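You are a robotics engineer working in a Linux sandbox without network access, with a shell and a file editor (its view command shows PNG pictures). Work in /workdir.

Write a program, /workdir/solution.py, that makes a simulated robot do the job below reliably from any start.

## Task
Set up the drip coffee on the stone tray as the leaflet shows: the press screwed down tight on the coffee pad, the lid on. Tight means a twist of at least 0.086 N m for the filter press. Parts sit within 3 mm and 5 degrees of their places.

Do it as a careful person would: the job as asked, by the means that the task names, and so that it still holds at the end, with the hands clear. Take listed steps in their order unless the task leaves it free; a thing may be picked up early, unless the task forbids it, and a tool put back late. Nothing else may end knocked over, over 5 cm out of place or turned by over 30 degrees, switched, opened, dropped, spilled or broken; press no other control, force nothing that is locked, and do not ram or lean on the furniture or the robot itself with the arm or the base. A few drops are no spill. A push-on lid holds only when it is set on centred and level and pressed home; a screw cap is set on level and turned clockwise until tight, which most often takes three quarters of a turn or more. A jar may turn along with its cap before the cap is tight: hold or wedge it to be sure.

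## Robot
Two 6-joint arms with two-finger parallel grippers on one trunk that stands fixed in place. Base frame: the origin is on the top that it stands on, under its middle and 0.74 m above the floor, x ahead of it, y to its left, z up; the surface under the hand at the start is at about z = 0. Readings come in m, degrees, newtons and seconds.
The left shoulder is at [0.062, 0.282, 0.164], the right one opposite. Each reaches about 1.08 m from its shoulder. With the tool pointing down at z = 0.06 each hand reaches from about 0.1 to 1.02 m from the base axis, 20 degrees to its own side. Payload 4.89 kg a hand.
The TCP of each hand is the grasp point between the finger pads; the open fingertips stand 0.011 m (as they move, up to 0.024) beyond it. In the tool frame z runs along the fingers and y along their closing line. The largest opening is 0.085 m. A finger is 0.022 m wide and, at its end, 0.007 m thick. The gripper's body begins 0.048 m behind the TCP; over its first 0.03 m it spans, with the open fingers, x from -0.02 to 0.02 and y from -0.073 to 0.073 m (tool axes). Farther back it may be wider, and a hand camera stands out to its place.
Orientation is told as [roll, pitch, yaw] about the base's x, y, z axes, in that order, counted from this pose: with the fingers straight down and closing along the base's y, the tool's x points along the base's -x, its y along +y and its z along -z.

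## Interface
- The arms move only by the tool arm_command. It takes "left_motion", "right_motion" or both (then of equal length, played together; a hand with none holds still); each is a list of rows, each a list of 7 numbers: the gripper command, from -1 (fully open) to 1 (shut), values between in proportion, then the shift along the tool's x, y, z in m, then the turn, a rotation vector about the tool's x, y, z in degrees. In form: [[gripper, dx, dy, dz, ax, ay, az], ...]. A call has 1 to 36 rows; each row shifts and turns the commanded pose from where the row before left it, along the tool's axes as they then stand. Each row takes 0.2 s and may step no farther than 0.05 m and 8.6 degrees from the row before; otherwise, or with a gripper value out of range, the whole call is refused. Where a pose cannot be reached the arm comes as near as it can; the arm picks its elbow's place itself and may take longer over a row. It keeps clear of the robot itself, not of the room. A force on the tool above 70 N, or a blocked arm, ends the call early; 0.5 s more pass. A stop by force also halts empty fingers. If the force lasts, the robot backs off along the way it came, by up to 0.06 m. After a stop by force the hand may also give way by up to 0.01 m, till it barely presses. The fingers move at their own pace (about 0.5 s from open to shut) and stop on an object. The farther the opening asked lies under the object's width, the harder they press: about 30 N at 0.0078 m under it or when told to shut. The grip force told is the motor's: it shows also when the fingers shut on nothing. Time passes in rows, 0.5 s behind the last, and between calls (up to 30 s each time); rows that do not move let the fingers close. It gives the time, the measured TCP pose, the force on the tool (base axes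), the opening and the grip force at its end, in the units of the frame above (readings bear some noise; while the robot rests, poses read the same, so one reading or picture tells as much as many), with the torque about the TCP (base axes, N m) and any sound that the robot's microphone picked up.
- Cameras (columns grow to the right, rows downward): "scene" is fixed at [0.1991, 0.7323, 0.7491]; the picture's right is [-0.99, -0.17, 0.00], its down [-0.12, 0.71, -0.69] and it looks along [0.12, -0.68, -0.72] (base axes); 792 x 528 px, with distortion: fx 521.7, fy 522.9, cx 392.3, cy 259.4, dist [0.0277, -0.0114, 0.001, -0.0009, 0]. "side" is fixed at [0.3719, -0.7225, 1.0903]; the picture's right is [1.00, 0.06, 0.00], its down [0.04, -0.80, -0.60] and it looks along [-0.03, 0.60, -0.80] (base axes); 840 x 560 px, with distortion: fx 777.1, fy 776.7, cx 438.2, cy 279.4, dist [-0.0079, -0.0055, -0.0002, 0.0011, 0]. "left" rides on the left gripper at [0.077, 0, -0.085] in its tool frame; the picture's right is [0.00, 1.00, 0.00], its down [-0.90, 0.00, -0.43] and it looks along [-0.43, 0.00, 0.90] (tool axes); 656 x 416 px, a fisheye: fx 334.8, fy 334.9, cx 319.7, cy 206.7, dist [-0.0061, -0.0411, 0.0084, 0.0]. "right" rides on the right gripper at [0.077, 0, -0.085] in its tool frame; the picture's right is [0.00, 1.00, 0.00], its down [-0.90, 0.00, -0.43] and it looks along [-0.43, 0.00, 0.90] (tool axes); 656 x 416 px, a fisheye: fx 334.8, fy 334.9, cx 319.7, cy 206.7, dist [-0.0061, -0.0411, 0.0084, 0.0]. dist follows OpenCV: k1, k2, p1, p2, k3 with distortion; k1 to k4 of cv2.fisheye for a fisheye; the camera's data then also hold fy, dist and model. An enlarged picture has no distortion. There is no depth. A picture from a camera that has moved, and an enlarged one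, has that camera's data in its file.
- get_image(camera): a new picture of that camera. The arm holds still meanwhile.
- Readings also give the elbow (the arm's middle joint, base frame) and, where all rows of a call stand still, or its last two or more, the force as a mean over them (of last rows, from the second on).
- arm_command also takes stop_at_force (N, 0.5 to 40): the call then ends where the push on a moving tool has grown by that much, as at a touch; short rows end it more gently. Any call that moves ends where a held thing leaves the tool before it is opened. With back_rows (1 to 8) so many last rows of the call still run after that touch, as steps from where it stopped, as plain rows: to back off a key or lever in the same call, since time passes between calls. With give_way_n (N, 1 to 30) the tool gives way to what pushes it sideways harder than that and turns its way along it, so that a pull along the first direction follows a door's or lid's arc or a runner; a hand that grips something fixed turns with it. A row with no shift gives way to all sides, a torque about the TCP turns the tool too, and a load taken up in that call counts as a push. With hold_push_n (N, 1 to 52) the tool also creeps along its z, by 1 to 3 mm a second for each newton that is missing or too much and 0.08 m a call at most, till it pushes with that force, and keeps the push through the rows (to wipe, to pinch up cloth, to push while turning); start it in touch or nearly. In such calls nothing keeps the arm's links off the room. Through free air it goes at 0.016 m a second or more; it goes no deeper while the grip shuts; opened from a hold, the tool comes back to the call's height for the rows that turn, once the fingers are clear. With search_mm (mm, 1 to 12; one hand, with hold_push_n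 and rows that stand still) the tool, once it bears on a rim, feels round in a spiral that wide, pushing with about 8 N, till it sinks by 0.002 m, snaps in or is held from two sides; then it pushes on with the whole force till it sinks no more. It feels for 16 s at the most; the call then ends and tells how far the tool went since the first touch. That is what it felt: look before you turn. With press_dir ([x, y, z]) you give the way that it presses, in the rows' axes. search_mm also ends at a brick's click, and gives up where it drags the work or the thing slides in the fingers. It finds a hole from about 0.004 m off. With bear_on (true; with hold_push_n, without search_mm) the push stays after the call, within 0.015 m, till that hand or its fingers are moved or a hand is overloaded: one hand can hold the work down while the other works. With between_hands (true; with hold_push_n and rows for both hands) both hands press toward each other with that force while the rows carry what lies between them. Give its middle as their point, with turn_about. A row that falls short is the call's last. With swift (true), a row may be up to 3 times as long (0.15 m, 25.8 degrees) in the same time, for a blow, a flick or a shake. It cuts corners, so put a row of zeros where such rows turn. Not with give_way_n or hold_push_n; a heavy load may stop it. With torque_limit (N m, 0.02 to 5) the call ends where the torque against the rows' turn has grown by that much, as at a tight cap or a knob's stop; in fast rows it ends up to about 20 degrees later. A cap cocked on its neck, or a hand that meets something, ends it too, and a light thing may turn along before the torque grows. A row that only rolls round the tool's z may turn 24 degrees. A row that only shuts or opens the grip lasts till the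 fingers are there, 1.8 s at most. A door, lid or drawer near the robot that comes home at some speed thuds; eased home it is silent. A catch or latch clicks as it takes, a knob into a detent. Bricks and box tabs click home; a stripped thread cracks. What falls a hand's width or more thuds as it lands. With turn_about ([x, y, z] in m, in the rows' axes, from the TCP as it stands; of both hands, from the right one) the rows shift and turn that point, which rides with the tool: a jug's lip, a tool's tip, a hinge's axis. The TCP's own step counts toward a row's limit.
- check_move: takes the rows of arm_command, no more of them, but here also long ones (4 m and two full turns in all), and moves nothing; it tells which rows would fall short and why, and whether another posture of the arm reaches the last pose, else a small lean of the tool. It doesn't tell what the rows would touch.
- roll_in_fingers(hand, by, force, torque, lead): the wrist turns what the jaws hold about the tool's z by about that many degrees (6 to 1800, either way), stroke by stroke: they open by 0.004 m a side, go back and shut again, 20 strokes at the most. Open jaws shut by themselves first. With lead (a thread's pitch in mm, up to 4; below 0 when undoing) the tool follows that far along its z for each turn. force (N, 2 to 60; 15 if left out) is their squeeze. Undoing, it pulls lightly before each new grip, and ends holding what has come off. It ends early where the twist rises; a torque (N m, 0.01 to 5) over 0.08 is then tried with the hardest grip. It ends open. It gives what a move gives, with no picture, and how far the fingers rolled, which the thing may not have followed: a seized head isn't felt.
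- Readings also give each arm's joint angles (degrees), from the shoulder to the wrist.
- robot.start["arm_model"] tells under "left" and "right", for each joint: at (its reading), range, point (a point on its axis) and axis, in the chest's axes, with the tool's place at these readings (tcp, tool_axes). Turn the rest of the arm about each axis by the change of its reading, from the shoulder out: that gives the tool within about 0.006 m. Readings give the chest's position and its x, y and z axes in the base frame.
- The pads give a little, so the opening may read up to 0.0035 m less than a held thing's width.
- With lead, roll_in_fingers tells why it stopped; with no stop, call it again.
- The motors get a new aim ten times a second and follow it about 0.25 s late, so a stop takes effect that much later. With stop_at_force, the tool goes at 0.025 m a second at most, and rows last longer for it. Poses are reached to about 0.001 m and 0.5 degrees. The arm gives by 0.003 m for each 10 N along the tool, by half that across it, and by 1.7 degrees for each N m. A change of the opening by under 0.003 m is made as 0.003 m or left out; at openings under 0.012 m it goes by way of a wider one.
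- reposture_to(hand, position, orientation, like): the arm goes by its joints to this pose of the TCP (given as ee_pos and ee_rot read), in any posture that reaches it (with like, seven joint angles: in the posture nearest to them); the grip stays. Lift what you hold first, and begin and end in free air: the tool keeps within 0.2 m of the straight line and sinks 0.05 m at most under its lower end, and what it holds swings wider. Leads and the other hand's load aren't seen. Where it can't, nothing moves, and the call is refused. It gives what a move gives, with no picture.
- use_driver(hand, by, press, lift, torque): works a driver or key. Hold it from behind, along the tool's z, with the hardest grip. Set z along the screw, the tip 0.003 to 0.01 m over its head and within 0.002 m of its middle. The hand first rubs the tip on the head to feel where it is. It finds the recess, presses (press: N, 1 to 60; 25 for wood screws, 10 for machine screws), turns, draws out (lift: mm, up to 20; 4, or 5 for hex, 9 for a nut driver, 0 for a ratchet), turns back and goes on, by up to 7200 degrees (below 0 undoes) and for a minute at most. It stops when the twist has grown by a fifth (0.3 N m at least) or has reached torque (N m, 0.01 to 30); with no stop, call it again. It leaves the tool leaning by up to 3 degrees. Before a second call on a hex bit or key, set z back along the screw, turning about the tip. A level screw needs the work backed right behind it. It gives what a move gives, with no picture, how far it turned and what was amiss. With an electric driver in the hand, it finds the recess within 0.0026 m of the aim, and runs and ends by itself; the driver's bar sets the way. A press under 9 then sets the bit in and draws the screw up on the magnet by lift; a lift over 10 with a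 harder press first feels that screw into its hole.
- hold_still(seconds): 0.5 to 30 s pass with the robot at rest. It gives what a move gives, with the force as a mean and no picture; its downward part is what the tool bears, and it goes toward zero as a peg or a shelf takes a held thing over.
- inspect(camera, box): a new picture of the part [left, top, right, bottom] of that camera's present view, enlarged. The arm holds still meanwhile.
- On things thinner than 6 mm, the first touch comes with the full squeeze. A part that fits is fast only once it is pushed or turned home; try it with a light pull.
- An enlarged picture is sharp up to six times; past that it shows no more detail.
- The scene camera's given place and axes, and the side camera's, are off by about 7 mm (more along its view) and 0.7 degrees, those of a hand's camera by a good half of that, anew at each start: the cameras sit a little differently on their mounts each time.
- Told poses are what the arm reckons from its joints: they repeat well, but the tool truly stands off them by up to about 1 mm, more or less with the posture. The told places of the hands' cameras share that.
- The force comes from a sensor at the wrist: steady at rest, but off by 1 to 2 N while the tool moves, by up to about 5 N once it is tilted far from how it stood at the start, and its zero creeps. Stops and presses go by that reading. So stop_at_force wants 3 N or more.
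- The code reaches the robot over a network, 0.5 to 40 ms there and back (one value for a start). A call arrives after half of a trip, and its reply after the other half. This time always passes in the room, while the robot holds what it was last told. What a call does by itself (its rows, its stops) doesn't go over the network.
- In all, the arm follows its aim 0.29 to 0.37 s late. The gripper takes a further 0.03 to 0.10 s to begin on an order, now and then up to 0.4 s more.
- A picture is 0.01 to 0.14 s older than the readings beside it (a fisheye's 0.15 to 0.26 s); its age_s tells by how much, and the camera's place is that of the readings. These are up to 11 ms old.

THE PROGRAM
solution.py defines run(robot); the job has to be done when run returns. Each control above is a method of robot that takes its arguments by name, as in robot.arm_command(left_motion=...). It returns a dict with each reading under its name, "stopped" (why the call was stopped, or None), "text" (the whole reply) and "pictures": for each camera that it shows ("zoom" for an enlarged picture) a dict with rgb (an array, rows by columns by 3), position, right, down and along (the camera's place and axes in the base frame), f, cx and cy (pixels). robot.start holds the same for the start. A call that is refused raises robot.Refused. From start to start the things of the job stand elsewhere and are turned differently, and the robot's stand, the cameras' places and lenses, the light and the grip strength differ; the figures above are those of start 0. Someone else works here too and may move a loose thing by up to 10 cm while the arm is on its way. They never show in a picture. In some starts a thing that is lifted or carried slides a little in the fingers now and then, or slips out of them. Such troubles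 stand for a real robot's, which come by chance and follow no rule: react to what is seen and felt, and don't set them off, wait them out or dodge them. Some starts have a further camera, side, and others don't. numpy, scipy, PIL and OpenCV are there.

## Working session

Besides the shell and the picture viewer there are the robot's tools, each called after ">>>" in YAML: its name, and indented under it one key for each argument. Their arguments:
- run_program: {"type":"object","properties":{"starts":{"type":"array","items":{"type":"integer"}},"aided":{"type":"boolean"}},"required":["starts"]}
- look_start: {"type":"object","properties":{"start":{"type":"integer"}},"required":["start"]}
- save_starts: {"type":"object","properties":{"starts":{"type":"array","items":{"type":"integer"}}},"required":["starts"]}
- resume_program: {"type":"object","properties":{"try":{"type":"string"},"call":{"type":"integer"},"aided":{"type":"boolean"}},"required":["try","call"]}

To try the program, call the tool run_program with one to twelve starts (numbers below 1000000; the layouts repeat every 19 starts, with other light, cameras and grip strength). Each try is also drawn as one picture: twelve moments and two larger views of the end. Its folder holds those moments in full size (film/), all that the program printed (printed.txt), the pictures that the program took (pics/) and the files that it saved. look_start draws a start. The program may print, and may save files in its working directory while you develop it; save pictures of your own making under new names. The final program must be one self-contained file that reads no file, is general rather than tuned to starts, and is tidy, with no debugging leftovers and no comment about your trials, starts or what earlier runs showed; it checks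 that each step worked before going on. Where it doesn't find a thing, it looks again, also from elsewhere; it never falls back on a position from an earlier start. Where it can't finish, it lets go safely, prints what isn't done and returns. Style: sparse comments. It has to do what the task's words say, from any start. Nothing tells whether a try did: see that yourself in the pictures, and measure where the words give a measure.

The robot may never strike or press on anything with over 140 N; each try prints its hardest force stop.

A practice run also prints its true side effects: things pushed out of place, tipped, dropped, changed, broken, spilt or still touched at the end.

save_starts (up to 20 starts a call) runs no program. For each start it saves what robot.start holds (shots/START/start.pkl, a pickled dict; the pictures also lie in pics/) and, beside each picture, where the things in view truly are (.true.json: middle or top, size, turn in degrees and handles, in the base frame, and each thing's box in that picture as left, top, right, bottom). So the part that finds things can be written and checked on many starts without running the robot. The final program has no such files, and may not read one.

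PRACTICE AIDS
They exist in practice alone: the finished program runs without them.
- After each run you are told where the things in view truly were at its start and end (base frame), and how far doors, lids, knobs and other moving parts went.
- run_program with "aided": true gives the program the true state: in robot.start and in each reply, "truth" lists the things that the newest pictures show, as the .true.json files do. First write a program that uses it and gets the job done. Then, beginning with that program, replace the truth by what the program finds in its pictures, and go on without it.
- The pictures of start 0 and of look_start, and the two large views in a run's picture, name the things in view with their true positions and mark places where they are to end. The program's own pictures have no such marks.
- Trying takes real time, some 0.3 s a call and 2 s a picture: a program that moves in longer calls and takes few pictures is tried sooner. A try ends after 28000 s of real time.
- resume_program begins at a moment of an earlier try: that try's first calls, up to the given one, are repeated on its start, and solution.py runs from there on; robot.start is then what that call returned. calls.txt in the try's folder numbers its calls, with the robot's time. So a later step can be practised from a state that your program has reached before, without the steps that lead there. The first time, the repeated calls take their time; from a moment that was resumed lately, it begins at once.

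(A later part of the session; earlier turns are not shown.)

```bash
cd /workdir && wc -l dev/p*.py dev/debug.py && cat dev/p1_geom.py dev/p0_parts.py
```

```text
   56 dev/p0_parts.py
  182 dev/p1_geom.py
  281 dev/p2_rig.py
  346 dev/p3_vision.py
  500 dev/p4_job.py
   92 dev/debug.py
 1457 total
"""Sets up the drip coffee: bowl, glass, plate, chamber, pad, press (screwed tight), lid."""
from collections import Counter
from contextlib import suppress
from dataclasses import dataclass
from itertools import count, islice, product

import cv2
import numpy as np
from scipy.optimize import least_squares
from scipy.ndimage import map_coordinates
from scipy.spatial.transform import Rotation

MM = 0.001


# ---------------------------------------------------------------- frames

def frame(rotation=None, position=(0, 0, 0)):
    out = np.eye(4)
    if rotation is not None:
        out[:3, :3] = rotation
    out[:3, 3] = position
    return out


def shift(x=0, y=0, z=0):
    return frame(position=(x, y, z))


def turn(x=0, y=0, z=0):
    return frame(Rotation.from_rotvec([x, y, z], degrees=True).as_matrix())


def apply(pose, points):
    return np.asarray(points) @ pose[:3, :3].T + pose[:3, 3]


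def inverse(pose):
    return frame(pose[:3, :3].T, -pose[:3, :3].T @ pose[:3, 3])


def step_between(a, b):
    """Shift and rotation vector (degrees) from pose a to pose b, in a's axes."""
    d = inverse(a) @ b
    return np.r_[d[:3, 3], Rotation.from_matrix(d[:3, :3]).as_rotvec(degrees=True)]


def stepped(pose, step):
    return pose @ shift(*step[:3]) @ turn(*step[3:])


def blend(a, b, t):
    return stepped(a, step_between(a, b) * t)


def upright(x, y, z=0.0, yaw=0.0):
    return shift(x, y, z) @ turn(z=yaw)


def raised(pose, height):
    return shift(z=max(0, height - pose[2, 3])) @ pose


def yaw_of(pose):
    return np.degrees(np.arctan2(pose[1, 0], pose[0, 0]))


def tilt_of(pose):
    return np.degrees(np.arccos(np.clip(pose[2, 2], -1, 1)))


def apart(a, b):
    return float(np.hypot(*(a[:2, 3] - b[:2, 3])))


def wrap(angle, period=360):
    return (angle + period / 2) % period - period / 2


# ---------------------------------------------------------------- the robot's build

SIDE = {'left': 1, 'right': -1}
OTHER = {'left': 'right', 'right': 'left'}
DOWN = frame(np.diag([-1.0, 1.0, -1.0]))
SHOULDER = np.array([0.06, 0.42, 0.164])
UPPER_ARM, FOREARM, ASIDE, WRIST, TOOL = 0.425, 0.392, 0.1335, 0.1, 0.242
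JOINT_LOW = np.array([-120, -85, 12, -60, 10, -170.0])
JOINT_HIGH = np.array([150, 105, 160, 265, 165, 170.0])
PARKED = np.array([80, -22, 62, 40, 90, 0.0])
DRAWN_IN = np.array([[0, -15, 85, 70, 90, 0.0], [40, -25, 85, 60, 90, 0.0]])
OPEN = 0.085
CAMERA_AT = np.array([0.077, 0, -0.085])
CAMERA_SLANT = 25.5
BASES = np.array([[0.06, y, z, 0.078] for y in (0.42, -0.42) for z in (0.05, 0.164)])
MAST = np.array([[0, 0, 0.02, 0.048], *([x, 0, 0.097, 0.027] for x in np.arange(-0.115, 0.05, 0.02)),
                 *([-0.244 * z, 0, 0.11 + z, 0.027] for z in np.arange(0, 0.9, 0.03)), [-0.19, 0, 1.02, 0.1]])


def fingertip(opening):
    """How far the fingertips stand beyond the TCP."""
    return float(np.interp(opening, [0, 0.02, 0.04, 0.055, 0.07, 0.085],
                           [0.024, 0.0243, 0.0225, 0.0201, 0.0163, 0.011]))


def joints_for(hand, pose):
    """Joint angles of the elbow-up posture, or None. The right arm mirrors the left."""
    mirror = np.array([1, SIDE[hand], 1.0])
    x, z = pose[:3, 0] * mirror, pose[:3, 2] * mirror
    wrist = pose[:3, 3] * mirror - TOOL * z - SHOULDER
    radius = np.hypot(wrist[0], wrist[1])
    if radius <= ASIDE:
        return None
    heading = np.arctan2(wrist[1], wrist[0]) + np.arcsin(ASIDE / radius)
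    ahead = np.array([np.cos(heading), np.sin(heading), 0])
    inward = np.array([ahead[1], -ahead[0], 0])
    axis = np.cross(inward, z)
    axis /= np.linalg.norm(axis) + 1e-12
    end = wrist - WRIST * axis
    out, up = end @ ahead, end[2]
    bend = (out ** 2 + up ** 2 - UPPER_ARM ** 2 - FOREARM ** 2) / (2 * UPPER_ARM * FOREARM)
    if abs(bend) >= 1:
        return None
    elbow = np.arccos(bend)
    lean = np.arctan2(out, up) - np.arctan2(FOREARM * np.sin(elbow), UPPER_ARM + FOREARM * bend)
    return np.degrees([-heading, lean, elbow, lean + elbow + np.arctan2(axis[2], axis @ ahead),
                       np.arccos(np.clip(z @ inward, -1, 1)),
                       np.arctan2(np.cross(axis, x) @ z, -axis @ x)])


def posture(hand, joints):
    """The tool's pose, and balls (x, y, z, radius) that cover the arm's links."""
    mirror = np.array([1, SIDE[hand], 1.0])
    base, lean, elbow, pitch, swing, roll = np.radians(joints)
    ahead = np.array([np.cos(base), -np.sin(base), 0])
    inward, up = np.array([ahead[1], -ahead[0], 0]), np.array([0, 0, 1.0])
    upper = UPPER_ARM * (np.sin(lean) * ahead + np.cos(lean) * up)
    fore = FOREARM * (np.sin(lean + elbow) * ahead + np.cos(lean + elbow) * up)
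    axis = np.cos(pitch - lean - elbow) * ahead + np.sin(pitch - lean - elbow) * up
    z = np.cos(swing) * inward + np.sin(swing) * np.cross(axis, inward)
    x = -np.cos(roll) * axis + np.sin(roll) * np.cross(z, axis)
    end = SHOULDER + upper + fore
    wrist = end + ASIDE * inward + WRIST * axis
    balls = [[*(SHOULDER + 0.138 * inward + t * upper), 0.06 if 0 < t < 1 else 0.072] for t in np.linspace(0, 1, 7)]
    balls += [[*(SHOULDER + upper + t * fore), 0.066 - 0.016 * t] for t in np.linspace(0, 1, 7)]
    balls += [[*(end + t * inward), 0.048] for t in (-0.02, 0.07)]
    balls += [[*(wrist + t * axis), 0.048] for t in (-0.12, -0.06, 0)]
    balls += [[*(wrist - 0.02 * z), 0.048]]
    x, z = x * mirror, z * mirror
    pose = frame(np.stack([x, np.cross(z, x), z], 1), wrist * mirror + TOOL * z)
    return pose, np.array(balls) * [*mirror, 1]


def hand_balls(opening):
    """Balls that cover the hand, in the tool's frame. The first eight are the fingers."""
    tip, half = fingertip(opening), opening / 2
    balls = [[x, s * (half + 0.007), tip - back, 0.009]
             for s in (1, -1) for x in (0.005, -0.005) for back in (0.007, 0.022)]
    for s in (1, -1):
        balls += [[0, s * (0.018 + 0.9 * half), tip - 0.047, 0.02], [0, s * 0.055, -0.072, 0.023]]
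    balls += [[0, 0, -0.08, 0.033], [0, 0, -0.125, 0.042], [0, 0, -0.18, 0.042],
              [0.082, 0, -0.101, 0.023], [0.05, 0, -0.115, 0.012], [-0.043, 0, -0.103, 0.026]]
    return np.array(balls)


def looking_at(point, yaw, pitch, distance, slant=CAMERA_SLANT):
    """A tool pose whose camera sees the point from that distance, slant degrees off the tool's axis."""
    sight = turn(y=-slant)[:3, 2]
    return shift(*point) @ turn(z=yaw) @ DOWN @ turn(y=pitch) @ shift(*-(CAMERA_AT + distance * sight))


def moved_balls(pose, balls):
    return np.c_[apply(pose, balls[:, :3]), balls[:, 3]]


def arm_balls(hand, pose, opening):
    return np.r_[moved_balls(pose, hand_balls(opening)), posture(hand, joints_for(hand, pose))[1]]


def ball_gap(a, b):
    return float((np.linalg.norm(a[:, None, :3] - b[:, :3], axis=2) - a[:, 3:] - b[:, 3]).min())


# ---------------------------------------------------------------- the parts, in millimetres

class Circle:
    """A round edge. It may be known to be brighter inside (1) or outside (-1), or to show only on the near side."""

    def __init__(self, radius, height, bright=0, near=90):
        self.radius, self.height, self.bright = radius * MM, height * MM, bright
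        self.rise = np.sin(np.radians(near))


@dataclass(eq=False)
class Part:
    name: str
    seat: float  # height of its foot in the finished stack
    radius: float
    height: float
    rims: list  # the round edges that show from afar
    details: list  # those that show only from close by
    patch: tuple  # radius and height at which its colour is read
    tint: tuple  # brightness, redness and blueness there, against the table's
    pinch: tuple = (0, 0)  # the fingertips' distance from the axis, and their height
    jaws: tuple = (0, 0, 0, 0)  # opening: coming, asked for, holding, letting go
    roll: float = 0
    dark: tuple = ()  # corners of the black pieces that show how it is turned

    def __post_init__(self):
        for field in ('seat', 'radius', 'height', 'patch', 'pinch', 'jaws', 'dark'):
            setattr(self, field, np.multiply(getattr(self, field), MM))
        self.rims = [Circle(*circle) for circle in self.rims]
        self.circles = self.rims + [Circle(*circle) for circle in self.details]


KNOBS = [[(end * x, radius * np.cos(angle), 38 + radius * np.sin(angle))
          for x, radius in ((30, 4), (38.5, 6.5), (40, 5)) for angle in np.arange(0, 6.2, np.pi / 6)]
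         for end in (1, -1)]
WING = [list(product((11.3, -11.3), (3.2, -3.2), (34.5, 44.6)))]
HOLE_RINGS, HOLE_COUNT, DISC_TOP = np.array([10, 14.48, 18.98, 22.98]) * MM, 82, 2.95 * MM

TRAY = Part('tray', 0, 38, 20, [(37.8, 20), (33, 20)], [], (50, 14), (-0.7, -0.09, 0.21))
BOWL = Part('bowl', 14, 52, 50, [(51.85, 49.8, 1)], [(50, 51, -1), (50.4, 35.6, 0, -9)],
            (30, 50), (0.16, -0.08, 0.16), (46.8, 34), (25, 0, 4, 20), roll=9)
GLASS = Part('glass', 25, 32, 85, [(31.45, 83.6), (28.4, 83.55), (24.3, 21.65, 1)], [(25.9, 0.8, -1, -6)],
             (12, 22), (0.25, -0.05, 0), (0, 59.5), (82, 53, 62, 80))
PLATE = Part('plate', 103, 43, 18, [(42.9, 17.75), (41.3, 17.75), (26.35, 8.8), (24.9, 7.25)], [(42.9, 8.9, 0, -4)],
             (33, 9), (0.1, -0.1, 0.22), (42, 11), (20, 0, 4, 14))
CHAMBER = Part('chamber', 105, 30, 58, [(29.8, 57.55), (28.1, 57.5)], [(28.5, 7.3, 0, -4)],
               (20, 58), (-0.6, -0.09, 0.15), (0, 34), (80, 50, 59, 76), dark=KNOBS)
PAD = Part('pad', 115, 25.5, 14, [(25.35, 13.5), (7.9, 14.1), (5.4, 11.6)], [(25.35, 0.9, 0, -4)],
           (17, 14), (-0.52, 0.22, -0.08), (0, 7.2), (72, 47, 50.7, 62))
PRESS = Part('press', 132, 25.5, 45, [(25.15, 2.85)], [],
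             (2, 40), (-0.9, -0.06, 0.13), (0, 33.5), (30, 0, 6.8, 20), dark=WING)
LID = Part('lid', 157, 31, 37, [(30.8, 8.2), (26.3, 9.5), (17.4, 22.5), (8.9, 35.2)], [],
           (3, 35), (-0.7, -0.09, 0.2), (0, 26), (40, 0, 17.5, 34))
STACK = [TRAY, BOWL, GLASS, PLATE, CHAMBER, PAD, PRESS, LID]
TRAY_SIZE = np.array([0.19, 0.136, 0.014])
LEAFLET_SIZE = np.array([0.193, 0.42, 0.265])
```

```bash
cd /workdir && cat dev/p3_vision.py
```

```text
# ---------------------------------------------------------------- pictures

def camera_frame(shot):
    axes = np.stack([shot['right'], shot['down'], shot['along']], 1)
    return frame(Rotation.from_matrix(axes).as_matrix(), shot['position'])


def bend(lens, angle):
    """Distance from the picture's centre, in focal lengths, of a ray at this angle."""
    if 'dist' not in lens:
        return np.tan(np.minimum(angle, 1.5))
    angle = np.minimum(angle, 1.3)
    return angle * np.polyval([*lens['dist'][::-1], 1], angle ** 2)


def to_pixels(lens, points):
    radius = np.maximum(np.hypot(points[..., 0], points[..., 1]), 1e-9)
    scale = bend(lens, np.arctan2(radius, points[..., 2])) / radius
    return points[..., :2] * scale[..., None] * [lens['f'], lens.get('fy', lens['f'])] + [lens['cx'], lens['cy']]


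def to_rays(lens, pixels):
    flat = (pixels - [lens['cx'], lens['cy']]) / [lens['f'], lens.get('fy', lens['f'])]
    radius = np.maximum(np.linalg.norm(flat, axis=1), 1e-9)
    angles = np.linspace(0, 1.3, 2000)
    angle = np.interp(radius, bend(lens, angles), angles)
    return np.c_[flat * (np.sin(angle) / radius)[:, None], np.cos(angle)]


def edge_points(image, blur):
    """Sub-pixel edge points, and their normals, which point to the brighter side."""
    smooth = cv2.GaussianBlur(np.sqrt(image + 8), (0, 0), blur)
    gx, gy = cv2.Scharr(smooth, -1, 1, 0) / 32, cv2.Scharr(smooth, -1, 0, 1) / 32
    xx, xy, yy = (gx * gx).sum(2), (gx * gy).sum(2), (gy * gy).sum(2)
    strength = np.sqrt((xx + yy + np.hypot(xx - yy, 2 * xy)) / 2)
    angle = np.arctan2(*(cv2.GaussianBlur(v, (0, 0), 1.2) for v in (2 * xy, xx - yy))) / 2
    nx, ny = np.cos(angle), np.sin(angle)
    rows, columns = np.indices(strength.shape, dtype=np.float32)
    behind, before, after, beyond = (cv2.remap(strength, columns + s * nx, rows + s * ny, cv2.INTER_CUBIC,
                                               borderMode=cv2.BORDER_REPLICATE) for s in (-2.2, -1, 1, 2.2))
    foot = np.minimum(behind, beyond)
    sharp = strength - 1.7 * foot > 2.5 * np.percentile(strength, 35) + 0.008
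    ridge = sharp & (strength > before) & (strength >= after)
    offset = (after - before)[ridge] / (2 * (2 * strength - before - after)[ridge])
    normals = np.c_[nx[ridge], ny[ridge]].astype(float)
    rise = np.where((gx.sum(2) * nx + gy.sum(2) * ny)[ridge] > 0, 1, -1)
    return np.c_[columns[ridge], rows[ridge]] + offset[:, None] * normals, normals * rise[:, None]


class View:
    """A hand camera's picture, with its edges as rays in the camera's frame."""

    def __init__(self, shot, tool, mount, seat):
        self.lens, self.tool, self.mount, self.seat = shot, tool, mount, seat
        self.image = shot['rgb'].astype(np.float32)
        pixels, normals = edge_points(self.image, 0.7 if 'dist' in shot else 1.1)
        self.rays = to_rays(shot, pixels)
        across = np.cross(self.rays, to_rays(shot, pixels + normals[:, ::-1] * [0.5, -0.5]))
        self.across = across / (np.linalg.norm(across, axis=1, keepdims=True) + 1e-15)

    @property
    def camera(self):
        return self.tool @ self.mount @ self.seat

    def pixels(self, points):
        return to_pixels(self.lens, apply(inverse(self.camera), points))

    def sample(self, spots):
        """The colour at each pixel; NaN outside the picture."""
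        where = [spots[..., 1].ravel(), spots[..., 0].ravel()]
        channels = [map_coordinates(self.image[..., c], where, order=1, cval=np.nan) for c in range(3)]
        return np.stack(channels, -1).reshape(*spots.shape[:-1], 3)

    def on_level(self, pose, height, which=slice(None)):
        """Edges cast on a level of the pose's frame: points, and the normals of their planes of sight."""
        camera = inverse(pose) @ self.camera
        rays = self.rays[which] @ camera[:3, :3].T
        reach = (height - camera[2, 3]) / np.minimum(rays[:, 2], -0.05)
        return camera[:2, 3] + rays[:, :2] * reach[:, None], self.across[which] @ camera[:3, :3].T


# ---------------------------------------------------------------- round things

SECTORS = 72
GRAIN = 0.3 * MM


def misfit(view, pose, circle, which):
    """The edges' distances from the circle, across the line of sight."""
    points, normals = view.on_level(pose, circle.height, which)
    return (np.hypot(*points.T) - circle.radius) * np.hypot(*normals.T[:2])


def edges_along(view, pose, circle, reach, parallel, among=None):
    """The edges within reach that run along the circle, nearest first, and their sectors."""
    among = np.arange(len(view.rays)) if among is None else among
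    points, normals = view.on_level(pose, circle.height, among)
    radius, scale = np.hypot(*points.T) + 1e-9, np.hypot(*normals.T[:2]) + 1e-9
    distance = np.abs(radius - circle.radius) * scale
    outward = (points * normals[:, :2]).sum(1) / (radius * scale)
    good = np.flatnonzero((distance < reach) & (np.abs(outward) > parallel) & (outward * circle.bright <= 0)
                          & (np.sign(outward) * normals[:, 2] < circle.rise))
    good = good[np.argsort(distance[good])]
    return among[good], np.arctan2(*points[good].T) / (2 * np.pi) * SECTORS // 1


def nearest_edges(view, pose, circle, reach, among):
    edges, sectors = edges_along(view, pose, circle, reach, 0.97, among)
    return edges[np.unique(sectors, return_index=True)[1]]


def centres(views, pose, circles, span, cell):
    """Likely places in the pose's plane, best first: each edge votes for the circles' centre."""
    bins = np.arange(-span - cell / 2, span + cell, cell)
    votes = np.zeros((len(bins) - 1,) * 2, np.float32)
    for view, circle in product(views, circles):
        points, normals = view.on_level(pose, circle.height)
        spokes = circle.radius * normals[:, :2] / (np.hypot(*normals.T[:2])[:, None] + 1e-9)
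        for way in (circle.bright,) if circle.bright else (1, -1):
            votes += np.histogram2d(*(points + way * spokes)[-way * normals[:, 2] < circle.rise].T, [bins, bins])[0]
    votes = cv2.GaussianBlur(votes, (0, 0), 1) - cv2.GaussianBlur(votes, (0, 0), 3)
    peaks = np.argwhere((votes == cv2.dilate(votes, np.ones((5, 5)))) & (votes > 0))
    for peak in peaks[np.argsort(-votes[tuple(peaks.T)])]:
        yield pose @ shift(*(bins[peak] + cell / 2))


class Fit:
    """Lays a part's circles on a view's edges. Its state is the pose's change, in units of the slack."""

    def __init__(self, view, circles, pose, slack):
        self.view, self.circles = view, circles
        self.rim = shift(z=circles[0].height)
        self.pose, self.slack = pose, np.array([*slack, 0], float)
        self.near = [edges_along(view, pose, circle, 0.01, 0.7)[0] for circle in self.circles]

    def at(self, state):
        return stepped(self.pose @ self.rim, np.r_[state, 0] * self.slack) @ inverse(self.rim)

    def linear(self, state, chosen):
        """The chosen edges' distances from their circles, and how these change with the state."""
        poses = [self.at(state + step) for step in np.r_[np.zeros((1, 5)), 0.01 * np.eye(5)]]
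        errors = np.array([np.concatenate([misfit(self.view, pose, circle, which)
                                           for circle, which in zip(self.circles, chosen)]) for pose in poses])
        return errors[0], (errors[1:] - errors[0]).T * 100

    def matches(self, state, reach):
        pose = self.at(state)
        return [nearest_edges(self.view, pose, circle, reach, near) for circle, near in zip(self.circles, self.near)]

    def settle(self, state, reaches):
        """The best state near the given one, and the share of each circle that the edges bear out."""
        for reach in reaches:
            error, slope = (part / reach for part in self.linear(state, self.matches(state, reach)))
            weighted = 4 * slope.T / (1 + 6 * error ** 2)
            state = state - np.linalg.solve(weighted @ slope + np.eye(5), weighted @ error + state)
        return state, np.array([len(edges) / SECTORS for edges in self.matches(state, reaches[-1])])

    def leads(self, trials=3000, keep=3):
        """Promising states: each trial passes the circles through five edges drawn at random."""
        chosen = [edges_along(self.view, self.pose, circle, 0.006, 0.95, near)[0][::2]
                  for circle, near in zip(self.circles, self.near)]
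        error, slope = (part.astype(np.float32) / GRAIN for part in self.linear(np.zeros(5), chosen))
        if len(error) < 20:
            return []
        drawn = np.random.default_rng(0).integers(len(error), size=(trials, 5))
        rows = slope[drawn]
        states = -np.linalg.solve(rows.mT @ rows + 0.1 * np.eye(5), rows.mT @ error[drawn][..., None])[..., 0]
        for width, count in ((2, 60), (2, 60), (1.5, 40), (1, 30), (1, 30), (0.7, 30)):
            weights = np.maximum(0, 1 - ((error + states.astype(np.float32) @ slope.T) / (1.5 * width)) ** 2) ** 2
            best = np.argsort((states ** 2).sum(1) - weights.sum(1))[:count]
            weighted = weights[best, None] * slope.T
            states = -np.linalg.solve(weighted @ slope + np.eye(5), weighted @ error[:, None])[..., 0]
        distinct = [state for i, state in enumerate(states)
                    if all(np.abs((state - other) @ slope.T).mean() > 1 for other in states[:i])]
        return distinct[:keep]


def dark_dots(view, pose, span):
    """The middles of the small holes that show on the level of the press's disc, as points in the base frame."""
    steps = np.arange(-span, span, 0.15 * MM)
    points = apply(pose, np.stack([*np.meshgrid(steps, steps), np.full((len(steps),) * 2, DISC_TOP)], -1))
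    light = cv2.GaussianBlur(np.log(np.nan_to_num(view.sample(view.pixels(points)).mean(-1)) + 20), (0, 0), 3)
    xx, yy, xy = (cv2.Sobel(light, -1, dx, dy) / 4 for dx, dy in ((2, 0), (0, 2), (1, 1)))
    hollow, oblong = (xx + yy) / 2, np.hypot((xx - yy) / 2, xy)
    return points[(hollow == cv2.dilate(hollow, np.ones((9, 9)))) & (hollow > 0.004) & (oblong < 0.35 * hollow)]


def on_holes(view, dots, pose):
    """The press's pose, refined so that its rings of holes pass through the dots, and the share that do."""
    def errors(step):
        into = inverse(stepped(pose, [*step[:3] * MM, *step[3:], 0]) @ shift(z=DISC_TOP))
        eye, points = apply(into, view.camera[:3, 3]), apply(into, dots)
        radii = np.hypot(*(eye + (points - eye) * eye[2] / (eye[2] - points[:, 2:])).T[:2])
        return np.r_[(radii - HOLE_RINGS[np.abs(radii[:, None] - HOLE_RINGS).argmin(1)]) / MM, step / 100]

    step = np.zeros(5)
    for scale in (0.6, 0.1):
        step = least_squares(errors, step, loss='cauchy', f_scale=scale, max_nfev=8).x
    return stepped(pose, [*step[:3] * MM, *step[3:], 0]), (np.abs(errors(step)[:-5]) < 0.2).sum() / HOLE_COUNT


def locate(view, part, guess, span, lift, tilt):
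    """The part's pose in a close picture, and the share of its features that the picture bears out.

    It may stand span to the side of the guess, and be lifted and tilted by about the amounts given."""
    best, most = (guess, 0), 0
    dots = dark_dots(view, guess, part.radius + span) if part is PRESS else None
    for start in [guess, *islice(centres([view], guess, part.circles, span, MM), 2)]:
        fit = Fit(view, part.circles, start, [0.006, 0.006, lift, tilt, tilt])
        for lead in fit.leads():
            state, shares = fit.settle(lead, GRAIN * np.array([3, 2, 1.5, 1, 1]))
            pose, share = on_holes(view, dots, fit.at(state)) if part is PRESS else (fit.at(state), shares.mean())
            mark = share - ((step_between(guess, pose)[2:5] / [lift, tilt, tilt]) ** 2).sum() / 100
            if mark > most:
                best, most = (pose, share), mark
    return best


def levelled(part, pose):
    """Takes a tilt of a few degrees for noise."""
    if tilt_of(pose) > 3:
        return pose
    height = part.circles[0].height
    return upright(*(apply(pose, [0, 0, height]) - [0, 0, height]), yaw_of(pose))


def ring(radius, height, count=16):
    angles = np.arange(count) * 2 * np.pi / count
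    return np.c_[radius * np.cos(angles), radius * np.sin(angles), np.full(count, height)]


def outline(part, margin=0.0):
    radius = part.radius + margin
    return np.r_[ring(radius, 0), ring(radius, part.height)]


def contrast_round(view, part, pose, corners):
    """Along the outline of a convex piece of the part: how much darker it is inside than outside."""
    hull = cv2.convexHull(view.pixels(apply(pose, corners)).astype(np.float32))[:, 0]
    hull = np.r_[hull, hull[:1]]
    run = np.r_[0, np.cumsum(np.linalg.norm(np.diff(hull, axis=0), axis=1))]
    spots = np.stack([np.interp(np.linspace(0, run[-1], 49)[1:], run, hull[:, i]) for i in range(2)], 1)
    outward = (np.roll(spots, -1, 0) - np.roll(spots, 1, 0))[:, ::-1] * [0.3, -0.3]
    outside, inside = (np.log(view.sample(spots + side * outward).mean(-1) + 15) for side in (1, -1))
    contrast = np.clip(np.nan_to_num(outside - inside) / 0.6, -1, 1)
    if part is CHAMBER:
        mouth = view.pixels(apply(pose, ring(part.radius + MM, part.height))).astype(np.float32)
        contrast[[cv2.pointPolygonTest(mouth, tuple(spot), False) > 0 for spot in spots]] = 0
    return contrast


def turned_to_match(view, part, pose):
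    """The pose, turned about its axis so that the part's black pieces lie where the view shows them; or None."""
    def score(yaw):
        return np.mean([contrast_round(view, part, pose @ turn(z=yaw), piece) for piece in part.dark])

    best = max(range(-90, 90, 3), key=score)
    yaws = best + np.arange(-6, 6.1, 0.5)
    scores = np.array([score(yaw) for yaw in yaws])
    weights = np.maximum(scores - 0.7 * scores.max(), 0)
    return pose @ turn(z=yaws @ weights / weights.sum()) if scores.max() > 0.1 else None


def squared_up(views, tray):
    """The tray's pose, turned about its ring so that its sides lie on edges in the views; or None."""
    yaws = np.arange(-90, 90, 0.5)
    votes = np.zeros(len(yaws))
    for view in views:
        points, normals = view.on_level(tray, TRAY_SIZE[2])
        near = np.linalg.norm(points, axis=1) < np.hypot(*TRAY_SIZE[:2]) / 2
        points, normals = points[near], normals[near, :2] / np.hypot(*normals[near].T[:2])[:, None]
        for i, yaw in enumerate(yaws):
            axes = turn(z=yaw)[:2, :2]
            inset = (np.abs(points @ axes) - TRAY_SIZE[:2] / 2) / 0.002
            votes[i] += (np.exp(-inset ** 2) * (np.abs(normals @ axes) > 0.99)).sum()
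    return tray @ turn(z=yaws[np.argmax(votes)]) if votes.max() > 4 * np.median(votes) + 20 else None


def mount_from(sightings):
    """Where the camera really sits, from views of the tray's ring; also the ring's place and the misfit."""
    seen = [apply(inverse(view.tool @ view.mount) @ pose, [0, 0, TRAY.height]) for view, pose in sightings]

    def misses(state):
        mount = stepped(np.eye(4), state[:6])
        places = [apply(view.tool @ mount, point) for (view, _), point in zip(sightings, seen)]
        return (np.array(places) - [*state[6:], TRAY.height]) / MM

    def errors(state):
        return np.r_[(misses(state) * [1, 1, 0.5]).ravel(), state[:3] * 30, state[3:6] * 0.3]

    state = least_squares(errors, [0] * 6 + list(sightings[0][1][:2, 3]), x_scale='jac').x
    return stepped(np.eye(4), state[:6]), state[6:], np.abs(misses(state)).max() * MM


# ---------------------------------------------------------------- the table from above

def tints(view, points):
    """Brightness, redness and blueness at the points, as logarithms, against the table's."""
    table = np.array(list(product(np.arange(0.1, 0.45, 0.02), np.arange(-0.4, 0.5, 0.02), [0])))
    ratio = np.log((view.sample(view.pixels(points)) + 5) / (np.nanmedian(view.sample(view.pixels(table)), 0) + 5))
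    return ratio @ np.array([[0, 1, 0], [1, -1, 0], [0, -1, 1]]).T


def find_leaflet(views):
    """The pose of the middle of the leaflet's foot, with x pointing under it, or None."""
    depth, width, height = LEAFLET_SIZE
    slope = np.array([depth, 0, height]) / np.hypot(depth, height)
    along, up = np.linspace(-0.45, 0.45, 8) * width, np.linspace(0.02, 0.12, 4)

    def border(inset):
        foot = [inset * (slope if inset > 0 else np.array([1, 0, 0])) + [0, y, 0] for y in along]
        return foot + [s * slope + [0, side * (width / 2 - inset), 0] for s in up for side in (1, -1)]

    best, spans = np.array([0.55, 0, 0]), np.array([0.25, 0.5, 20])
    for counts, inset in (((26, 34, 7), 0.025), ((9, 9, 9), 0.01), ((9, 9, 9), 0.004)):
        trials = best + np.array(list(product(*(np.linspace(-1, 1, n) for n in counts)))) * spans
        poses = np.array([upright(x, y, 0, yaw) for x, y, yaw in trials])
        points = np.einsum('nij,skj->nski', poses[:, :3, :3], [border(inset), border(-inset)])
        seen = np.array([tints(view, points + poses[:, None, None, :3, 3]) for view in views])
        paper = np.where(seen[..., 0] > -0.5, np.clip(seen[..., 2] / 0.1, 0, 1), np.nan)
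        score = np.nan_to_num(paper[:, :, 0] - paper[:, :, 1]).mean(2).sum(0)
        best, spans = trials[np.argmax(score)], 2.5 * spans / np.array(counts)
    return upright(best[0], best[1], 0, best[2]) if score.max() > 0.3 else None


def find_parts(views, parts, is_free):
    """Where the parts stand on the table, as far as the views tell."""
    sightings = []
    for part in parts:
        spots = filter(is_free, centres(views, upright(0.3, 0.05), part.rims, 0.65, 2 * MM))
        for spot in islice(spots, 10):
            marks = []
            for view in views:
                fit = Fit(view, part.rims, spot, [2 * MM, 2 * MM, 0, 0, 0])
                state, shares = fit.settle(np.zeros(5), MM * np.array([5, 3, 2, 1.4, 0.9]))
                pose = fit.at(state)
                tint = np.median(tints(view, apply(pose, ring(*part.patch))), 0)
                odd = np.nan_to_num(np.linalg.norm((tint - part.tint) / [0.7, 0.1, 0.12]), nan=9)
                marks.append((shares.mean() + shares.max()) / 2 / (1 + odd ** 2 / 3))
            sightings.append((np.mean(sorted(marks)[-2:]), part, spot))
    found = {}
    for mark, part, spot in sorted(sightings, key=lambda sighting: -sighting[0]):
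        if mark > 0.2 and part not in found and all(
                apart(spot, at) > part.radius + other.radius - 0.005 for other, at in found.items()):
            found[part] = spot
    return found
```

```bash
cd /workdir && cat dev/p2_rig.py
```

```text
# ---------------------------------------------------------------- moving

class Trouble(Exception):
    """A step went wrong in a way that another attempt may mend."""


class Slipped(Trouble):
    pass


class Lost(Trouble):
    pass


def line(a, b):
    return lambda t: blend(a, b, t)


def swing(hand, a, b):
    """The way from a to b on which all joints turn evenly, or None."""
    start, end = joints_for(hand, a), joints_for(hand, b)
    if start is None or end is None:
        return None
    return lambda t: posture(hand, start + (end - start) * t)[0]


def strides(leg, stride, twist):
    probe = [leg(t) for t in np.linspace(0, 1, 13)]
    steps = np.array([step_between(a, b) for a, b in zip(probe, probe[1:])])
    return 12 * max(np.linalg.norm(steps[:, :3], axis=1).max() / stride,
                    np.linalg.norm(steps[:, 3:], axis=1).max() / twist)


def spaced(leg, stride, twist, easing=1):
    """Poses along a leg, no more than stride and twist apart, with shorter steps at its ends."""
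    length = strides(leg, stride, twist)
    for rows in count(1):
        index = np.arange(1, rows + 1)
        pace = np.minimum(1, np.minimum(index, index[::-1]) / easing)
        if pace.sum() >= length:
            return [leg(t) for t in np.cumsum(pace) / pace.sum()]


class Rig:
    """The robot's controls, in terms of tool poses."""

    def __init__(self, robot):
        self.robot = robot
        self.readings = robot.start
        self.offset = {hand: np.eye(4) for hand in SIDE}
        self.mount = {hand: np.eye(4) for hand in SIDE}
        self.lens = {hand: robot.start['pictures'][hand] for hand in SIDE}
        self.seat = {hand: inverse(self.pose(hand)) @ camera_frame(self.lens[hand]) for hand in SIDE}
        self.aim = {hand: self.pose(hand) for hand in SIDE}
        self.jaws = {hand: OPEN for hand in SIDE}

    def read(self, hand, what):
        return np.array(self.readings[f'{hand}_{what}'])

    def pose(self, hand):
        rotation = Rotation.from_euler('xyz', self.read(hand, 'ee_rot'), degrees=True)
        return self.offset[hand] @ frame(rotation.as_matrix(), self.read(hand, 'ee_pos')) @ DOWN

    def opening(self, hand):
        return float(self.read(hand, 'gripper_width'))

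    def rest(self, seconds=0.5):
        self.readings = self.robot.hold_still(seconds=seconds)

    def rows(self, hand, poses):
        grip = float(np.clip(1 - 2 * self.jaws[hand] / OPEN, -1, 1))
        poses = [self.aim[hand], *poses]
        return [[grip, *step_between(a, b).round(7).tolist()] for a, b in zip(poses, poses[1:])]

    def send(self, hand, poses, in_touch=False, **options):
        """Plays the poses; returns why the robot stopped early, or None."""
        for i in range(0, len(poses), 36):
            part = poses[i:i + 36]
            try:
                self.readings = self.robot.arm_command(**{f'{hand}_motion': self.rows(hand, part)}, **options)
            except self.robot.Refused as refusal:
                raise Trouble(f'the {hand} arm refused: {refusal}') from None
            stop, reached = self.readings['stopped'], self.pose(hand)
            if not stop and np.linalg.norm(reached[:3, 3] - part[-1][:3, 3]) > 0.008:
                stop = 'it fell short'
            if stop:
                # A stop makes both arms' measured poses their commanded ones.
                self.aim = {each: self.pose(each) for each in SIDE}
                if 'left the tool' in stop:
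                    raise Slipped(f'the part slipped out of the {hand} hand')
                return stop
            self.aim[hand] = part[-1] if in_touch else blend(part[-1], reached, 0.4)
        return None

    def travel(self, hand, legs, pace=1.0):
        for leg in legs:
            if strides(leg, 0.0003, 0.15) > 1:
                stop = self.send(hand, spaced(leg, 0.04 * pace, 7.2, easing=3))
                if stop:
                    raise Trouble(f'the {hand} arm stopped: {stop}')

    def go(self, hand, pose, pace=0.5):
        self.travel(hand, [line(self.aim[hand], pose)], pace)

    def feel(self, hand, pose, force=4, creep=0.0):
        """Moves straight to the pose, creeping over the last stretch, until it touches something; tells whether."""
        start = self.aim[hand]
        near = blend(pose, start, min(1, creep / (np.linalg.norm((pose - start)[:3, 3]) + 1e-9)))
        poses = spaced(line(start, near), 0.005, 3) + (spaced(line(near, pose), 1.2 * MM, 1) if creep else [])
        return self.send(hand, poses, bool(creep), stop_at_force=force) is not None

    def roll(self, hand, angle, stride, **options):
        """Turns the tool about its own axis; returns how far it got and whether it was stopped."""
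        start = self.aim[hand]
        angles = np.linspace(0, angle, 1 + int(np.ceil(abs(angle) / stride)))[1:]
        if self.send(hand, [start @ turn(z=each) for each in angles], True, **options):
            return wrap(yaw_of(inverse(start) @ self.aim[hand]) - angle / 2) + angle / 2, True
        return angle, False

    def grip(self, hand, opening):
        if abs(opening - self.jaws[hand]) > 0.001:
            self.jaws[hand] = opening
            self.send(hand, [self.aim[hand]], in_touch=True)
        return self.opening(hand)

    def allows(self, hand, legs):
        """Asks the robot whether the arm can follow the legs without meeting the robot itself."""
        poses = [pose for leg in legs for pose in spaced(leg, 0.12, 25)]
        try:
            reply = self.robot.check_move(**{f'{hand}_motion': self.rows(hand, poses[:36])})
        except self.robot.Refused:
            return False
        return 'fall short' not in reply['text']

    def balls(self, hand):
        joints = np.delete(self.read(hand, 'joint angles'), 2)
        return np.r_[moved_balls(self.pose(hand), hand_balls(self.opening(hand))), posture(hand, joints)[1]]

    def picture(self, hand, points=None):
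        """The hand camera's view: all of it, or enlarged round the given points."""
        self.rest()
        tool = self.pose(hand)
        if points is None:
            shot = self.robot.get_image(camera=hand)['pictures'][hand]
        else:
            lens = self.lens[hand]
            spots = to_pixels(lens, apply(inverse(tool @ self.mount[hand] @ self.seat[hand]), points))
            size = lens['rgb'].shape[1::-1]
            low = np.clip(spots.min(0), 0, np.subtract(size, 60))
            high = np.clip(spots.max(0), low + 60, size)
            shot = self.robot.inspect(camera=hand, box=[int(v) for v in (*low, *high)])['pictures']['zoom']
        seat = inverse(tool) @ self.offset[hand] @ camera_frame(shot)
        return View(shot, tool, self.mount[hand], seat)


# ---------------------------------------------------------------- keeping clear

CRUISE = 0.1  # on its way the hand and its load stay above all that stands on the table
FENCE = 0.72


def block_distance(points, pose, length, width, height, radius=0.0):
    """Distance to an upright block with rounded corners."""
    x, y, z = apply(inverse(pose), points).T
    beside = np.hypot(np.maximum(np.abs(x) - length / 2, 0), np.maximum(np.abs(y) - width / 2, 0)) - radius
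    return np.hypot(np.maximum(beside, 0), np.maximum(z - height, 0))


class Room:
    """Where things are, as last seen."""

    def __init__(self):
        self.leaflet = None
        self.places = {}

    def gap(self, balls, without=()):
        points = balls[:, :3]
        gaps = [np.maximum(FENCE - points[:, 1], points[:, 2] - 0.42)]
        if self.leaflet is None:
            gaps.append(np.maximum(0.42 + 0.7 * points[:, 2] - points[:, 0], points[:, 2] - LEAFLET_SIZE[2]))
        else:
            depth, _, height = LEAFLET_SIZE
            x, _, z = apply(inverse(self.leaflet), points).T
            block = block_distance(points, self.leaflet @ shift(x=depth / 2), *LEAFLET_SIZE)
            gaps.append(np.maximum(block, (z * depth - x * height) / np.hypot(depth, height)) - 0.005)
            gaps.append(self.leaflet[0, 3] + depth + 0.02 - points[:, 0])
        for part, pose in self.places.items():
            if part not in without:
                gaps.append(block_distance(points, pose, 0, 0, part.height, part.radius))
                if part is TRAY:
                    gaps.append(block_distance(points, pose, *TRAY_SIZE))
                if part is CHAMBER:
                    gaps.append(block_distance(points, pose, 0.068, 0, 0.045, 0.007))
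        return float((np.min(gaps, 0) - balls[:, 3]).min())

    def could_stand(self, spot):
        """Whether a part can be at this spot at all."""
        point = np.array([[*spot[:2, 3], 0.02, 0.01]])
        return spot[0, 3] > -0.15 and ball_gap(point, np.r_[BASES, MAST]) > 0 and self.gap(point, STACK) > 0


class Planner:
    """Finds and follows clear ways for the arms."""

    def __init__(self, rig, room):
        self.rig, self.room = rig, room
        self.load = {hand: None for hand in SIDE}
        self.parked = {hand: arm_balls(hand, posture(hand, PARKED)[0], OPEN) for hand in SIDE}

    def clearance(self, hand, pose, opening, load=None, without=(), floor=0.0, other_arm=None):
        """The least gap between the arm, with its load, and all else; negative if the pose can't be had."""
        joints = joints_for(hand, pose)
        if joints is None or (joints < JOINT_LOW).any() or (joints > JOINT_HIGH).any():
            return -1.0
        links, tool = posture(hand, joints)[1], hand_balls(opening)
        if load:
            tool = np.r_[tool, np.c_[apply(load[1], outline(load[0])), np.zeros(32)]]
        outer = np.r_[links[14:], moved_balls(pose, tool)]
        if (outer[:, 2] - outer[:, 3]).min() < floor:
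            return -1.0
        if other_arm is None:
            other_arm = self.parked[OTHER[hand]]
        balls = np.r_[links[:14], outer]
        return min(self.room.gap(balls, without), ball_gap(balls, MAST), ball_gap(balls, other_arm) - 0.005,
                   ball_gap(outer, np.r_[BASES, links[:7]]) - 0.005)

    def ways(self, hand, goal):
        """Candidate ways to the goal, the plainest first, each as legs with their least height."""
        start = self.rig.aim[hand]
        if strides(line(start, goal), 0.1, 40) < 1:
            yield [(line(start, goal), 0)]
        for via in [[], *([posture(hand, joints)[0]] for joints in DRAWN_IN)]:
            for height in (0, 0.15, 0.18, 0.21, 0.25, 0.3, 0.36, 0.44):
                stops = [raised(start, height), *via, raised(goal, height)]
                swings = [(swing(hand, a, b), CRUISE) for a, b in zip(stops, stops[1:])]
                if all(leg for leg, _ in swings):
                    yield [(line(start, stops[0]), 0), *swings, (line(stops[-1], goal), 0)]

    def bring(self, hand, goal, *onward):
        """Takes the hand to the goal if there is a clear way and it can go on from there; tells whether."""
        rig, load = self.rig, self.load[hand]
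        opening, other_arm = rig.opening(hand), rig.balls(OTHER[hand])

        def gap(pose, floor=0.0):
            return self.clearance(hand, pose, opening, load, (), floor, other_arm)

        ends = [(pose[:3, 3], gap(pose) - 0.002) for pose in (rig.aim[hand], goal)]
        if ends[1][1] < -0.002:
            return False
        ends[0] = (ends[0][0], max(ends[0][1], -0.03))

        def is_clear(pose, floor):
            needed = min(0.02, *(least + 0.1 * np.linalg.norm(pose[:3, 3] - end) for end, least in ends))
            return gap(pose, floor) >= needed

        clear_ways = (way for way in self.ways(hand, goal)
                      if all(is_clear(pose, floor) for leg, floor in way for pose in spaced(leg, 0.025, 10)))
        for way in islice(clear_ways, 3):
            legs = [leg for leg, _ in way]
            if rig.allows(hand, legs + [line(a, b) for a, b in zip((goal, *onward), onward)]):
                rig.travel(hand, legs, 0.6 if load else 1.0)
                return True
        return False

    def park(self, hand):
        goal = posture(hand, PARKED)[0]
        if strides(line(self.rig.aim[hand], goal), 0.02, 5) > 1 and not self.bring(hand, goal):
            raise Trouble(f'the {hand} arm has no clear way back')

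    def effort(self, hand, pose):
        """A cost for going to this pose, which also counts a stretched arm and a change of hands."""
        joints, now = joints_for(hand, pose), joints_for(hand, self.rig.aim[hand])
        change = 0 if now is None else np.linalg.norm(joints - now)
        return change / 100 + max(0, 45 - joints[2]) / 10 + max(0, abs(joints[5]) - 140) / 20

    def work_at(self, hand, *poses):
        """Like bring, with the other arm out of the way first."""
        self.park(OTHER[hand])
        return self.bring(hand, *poses)
```

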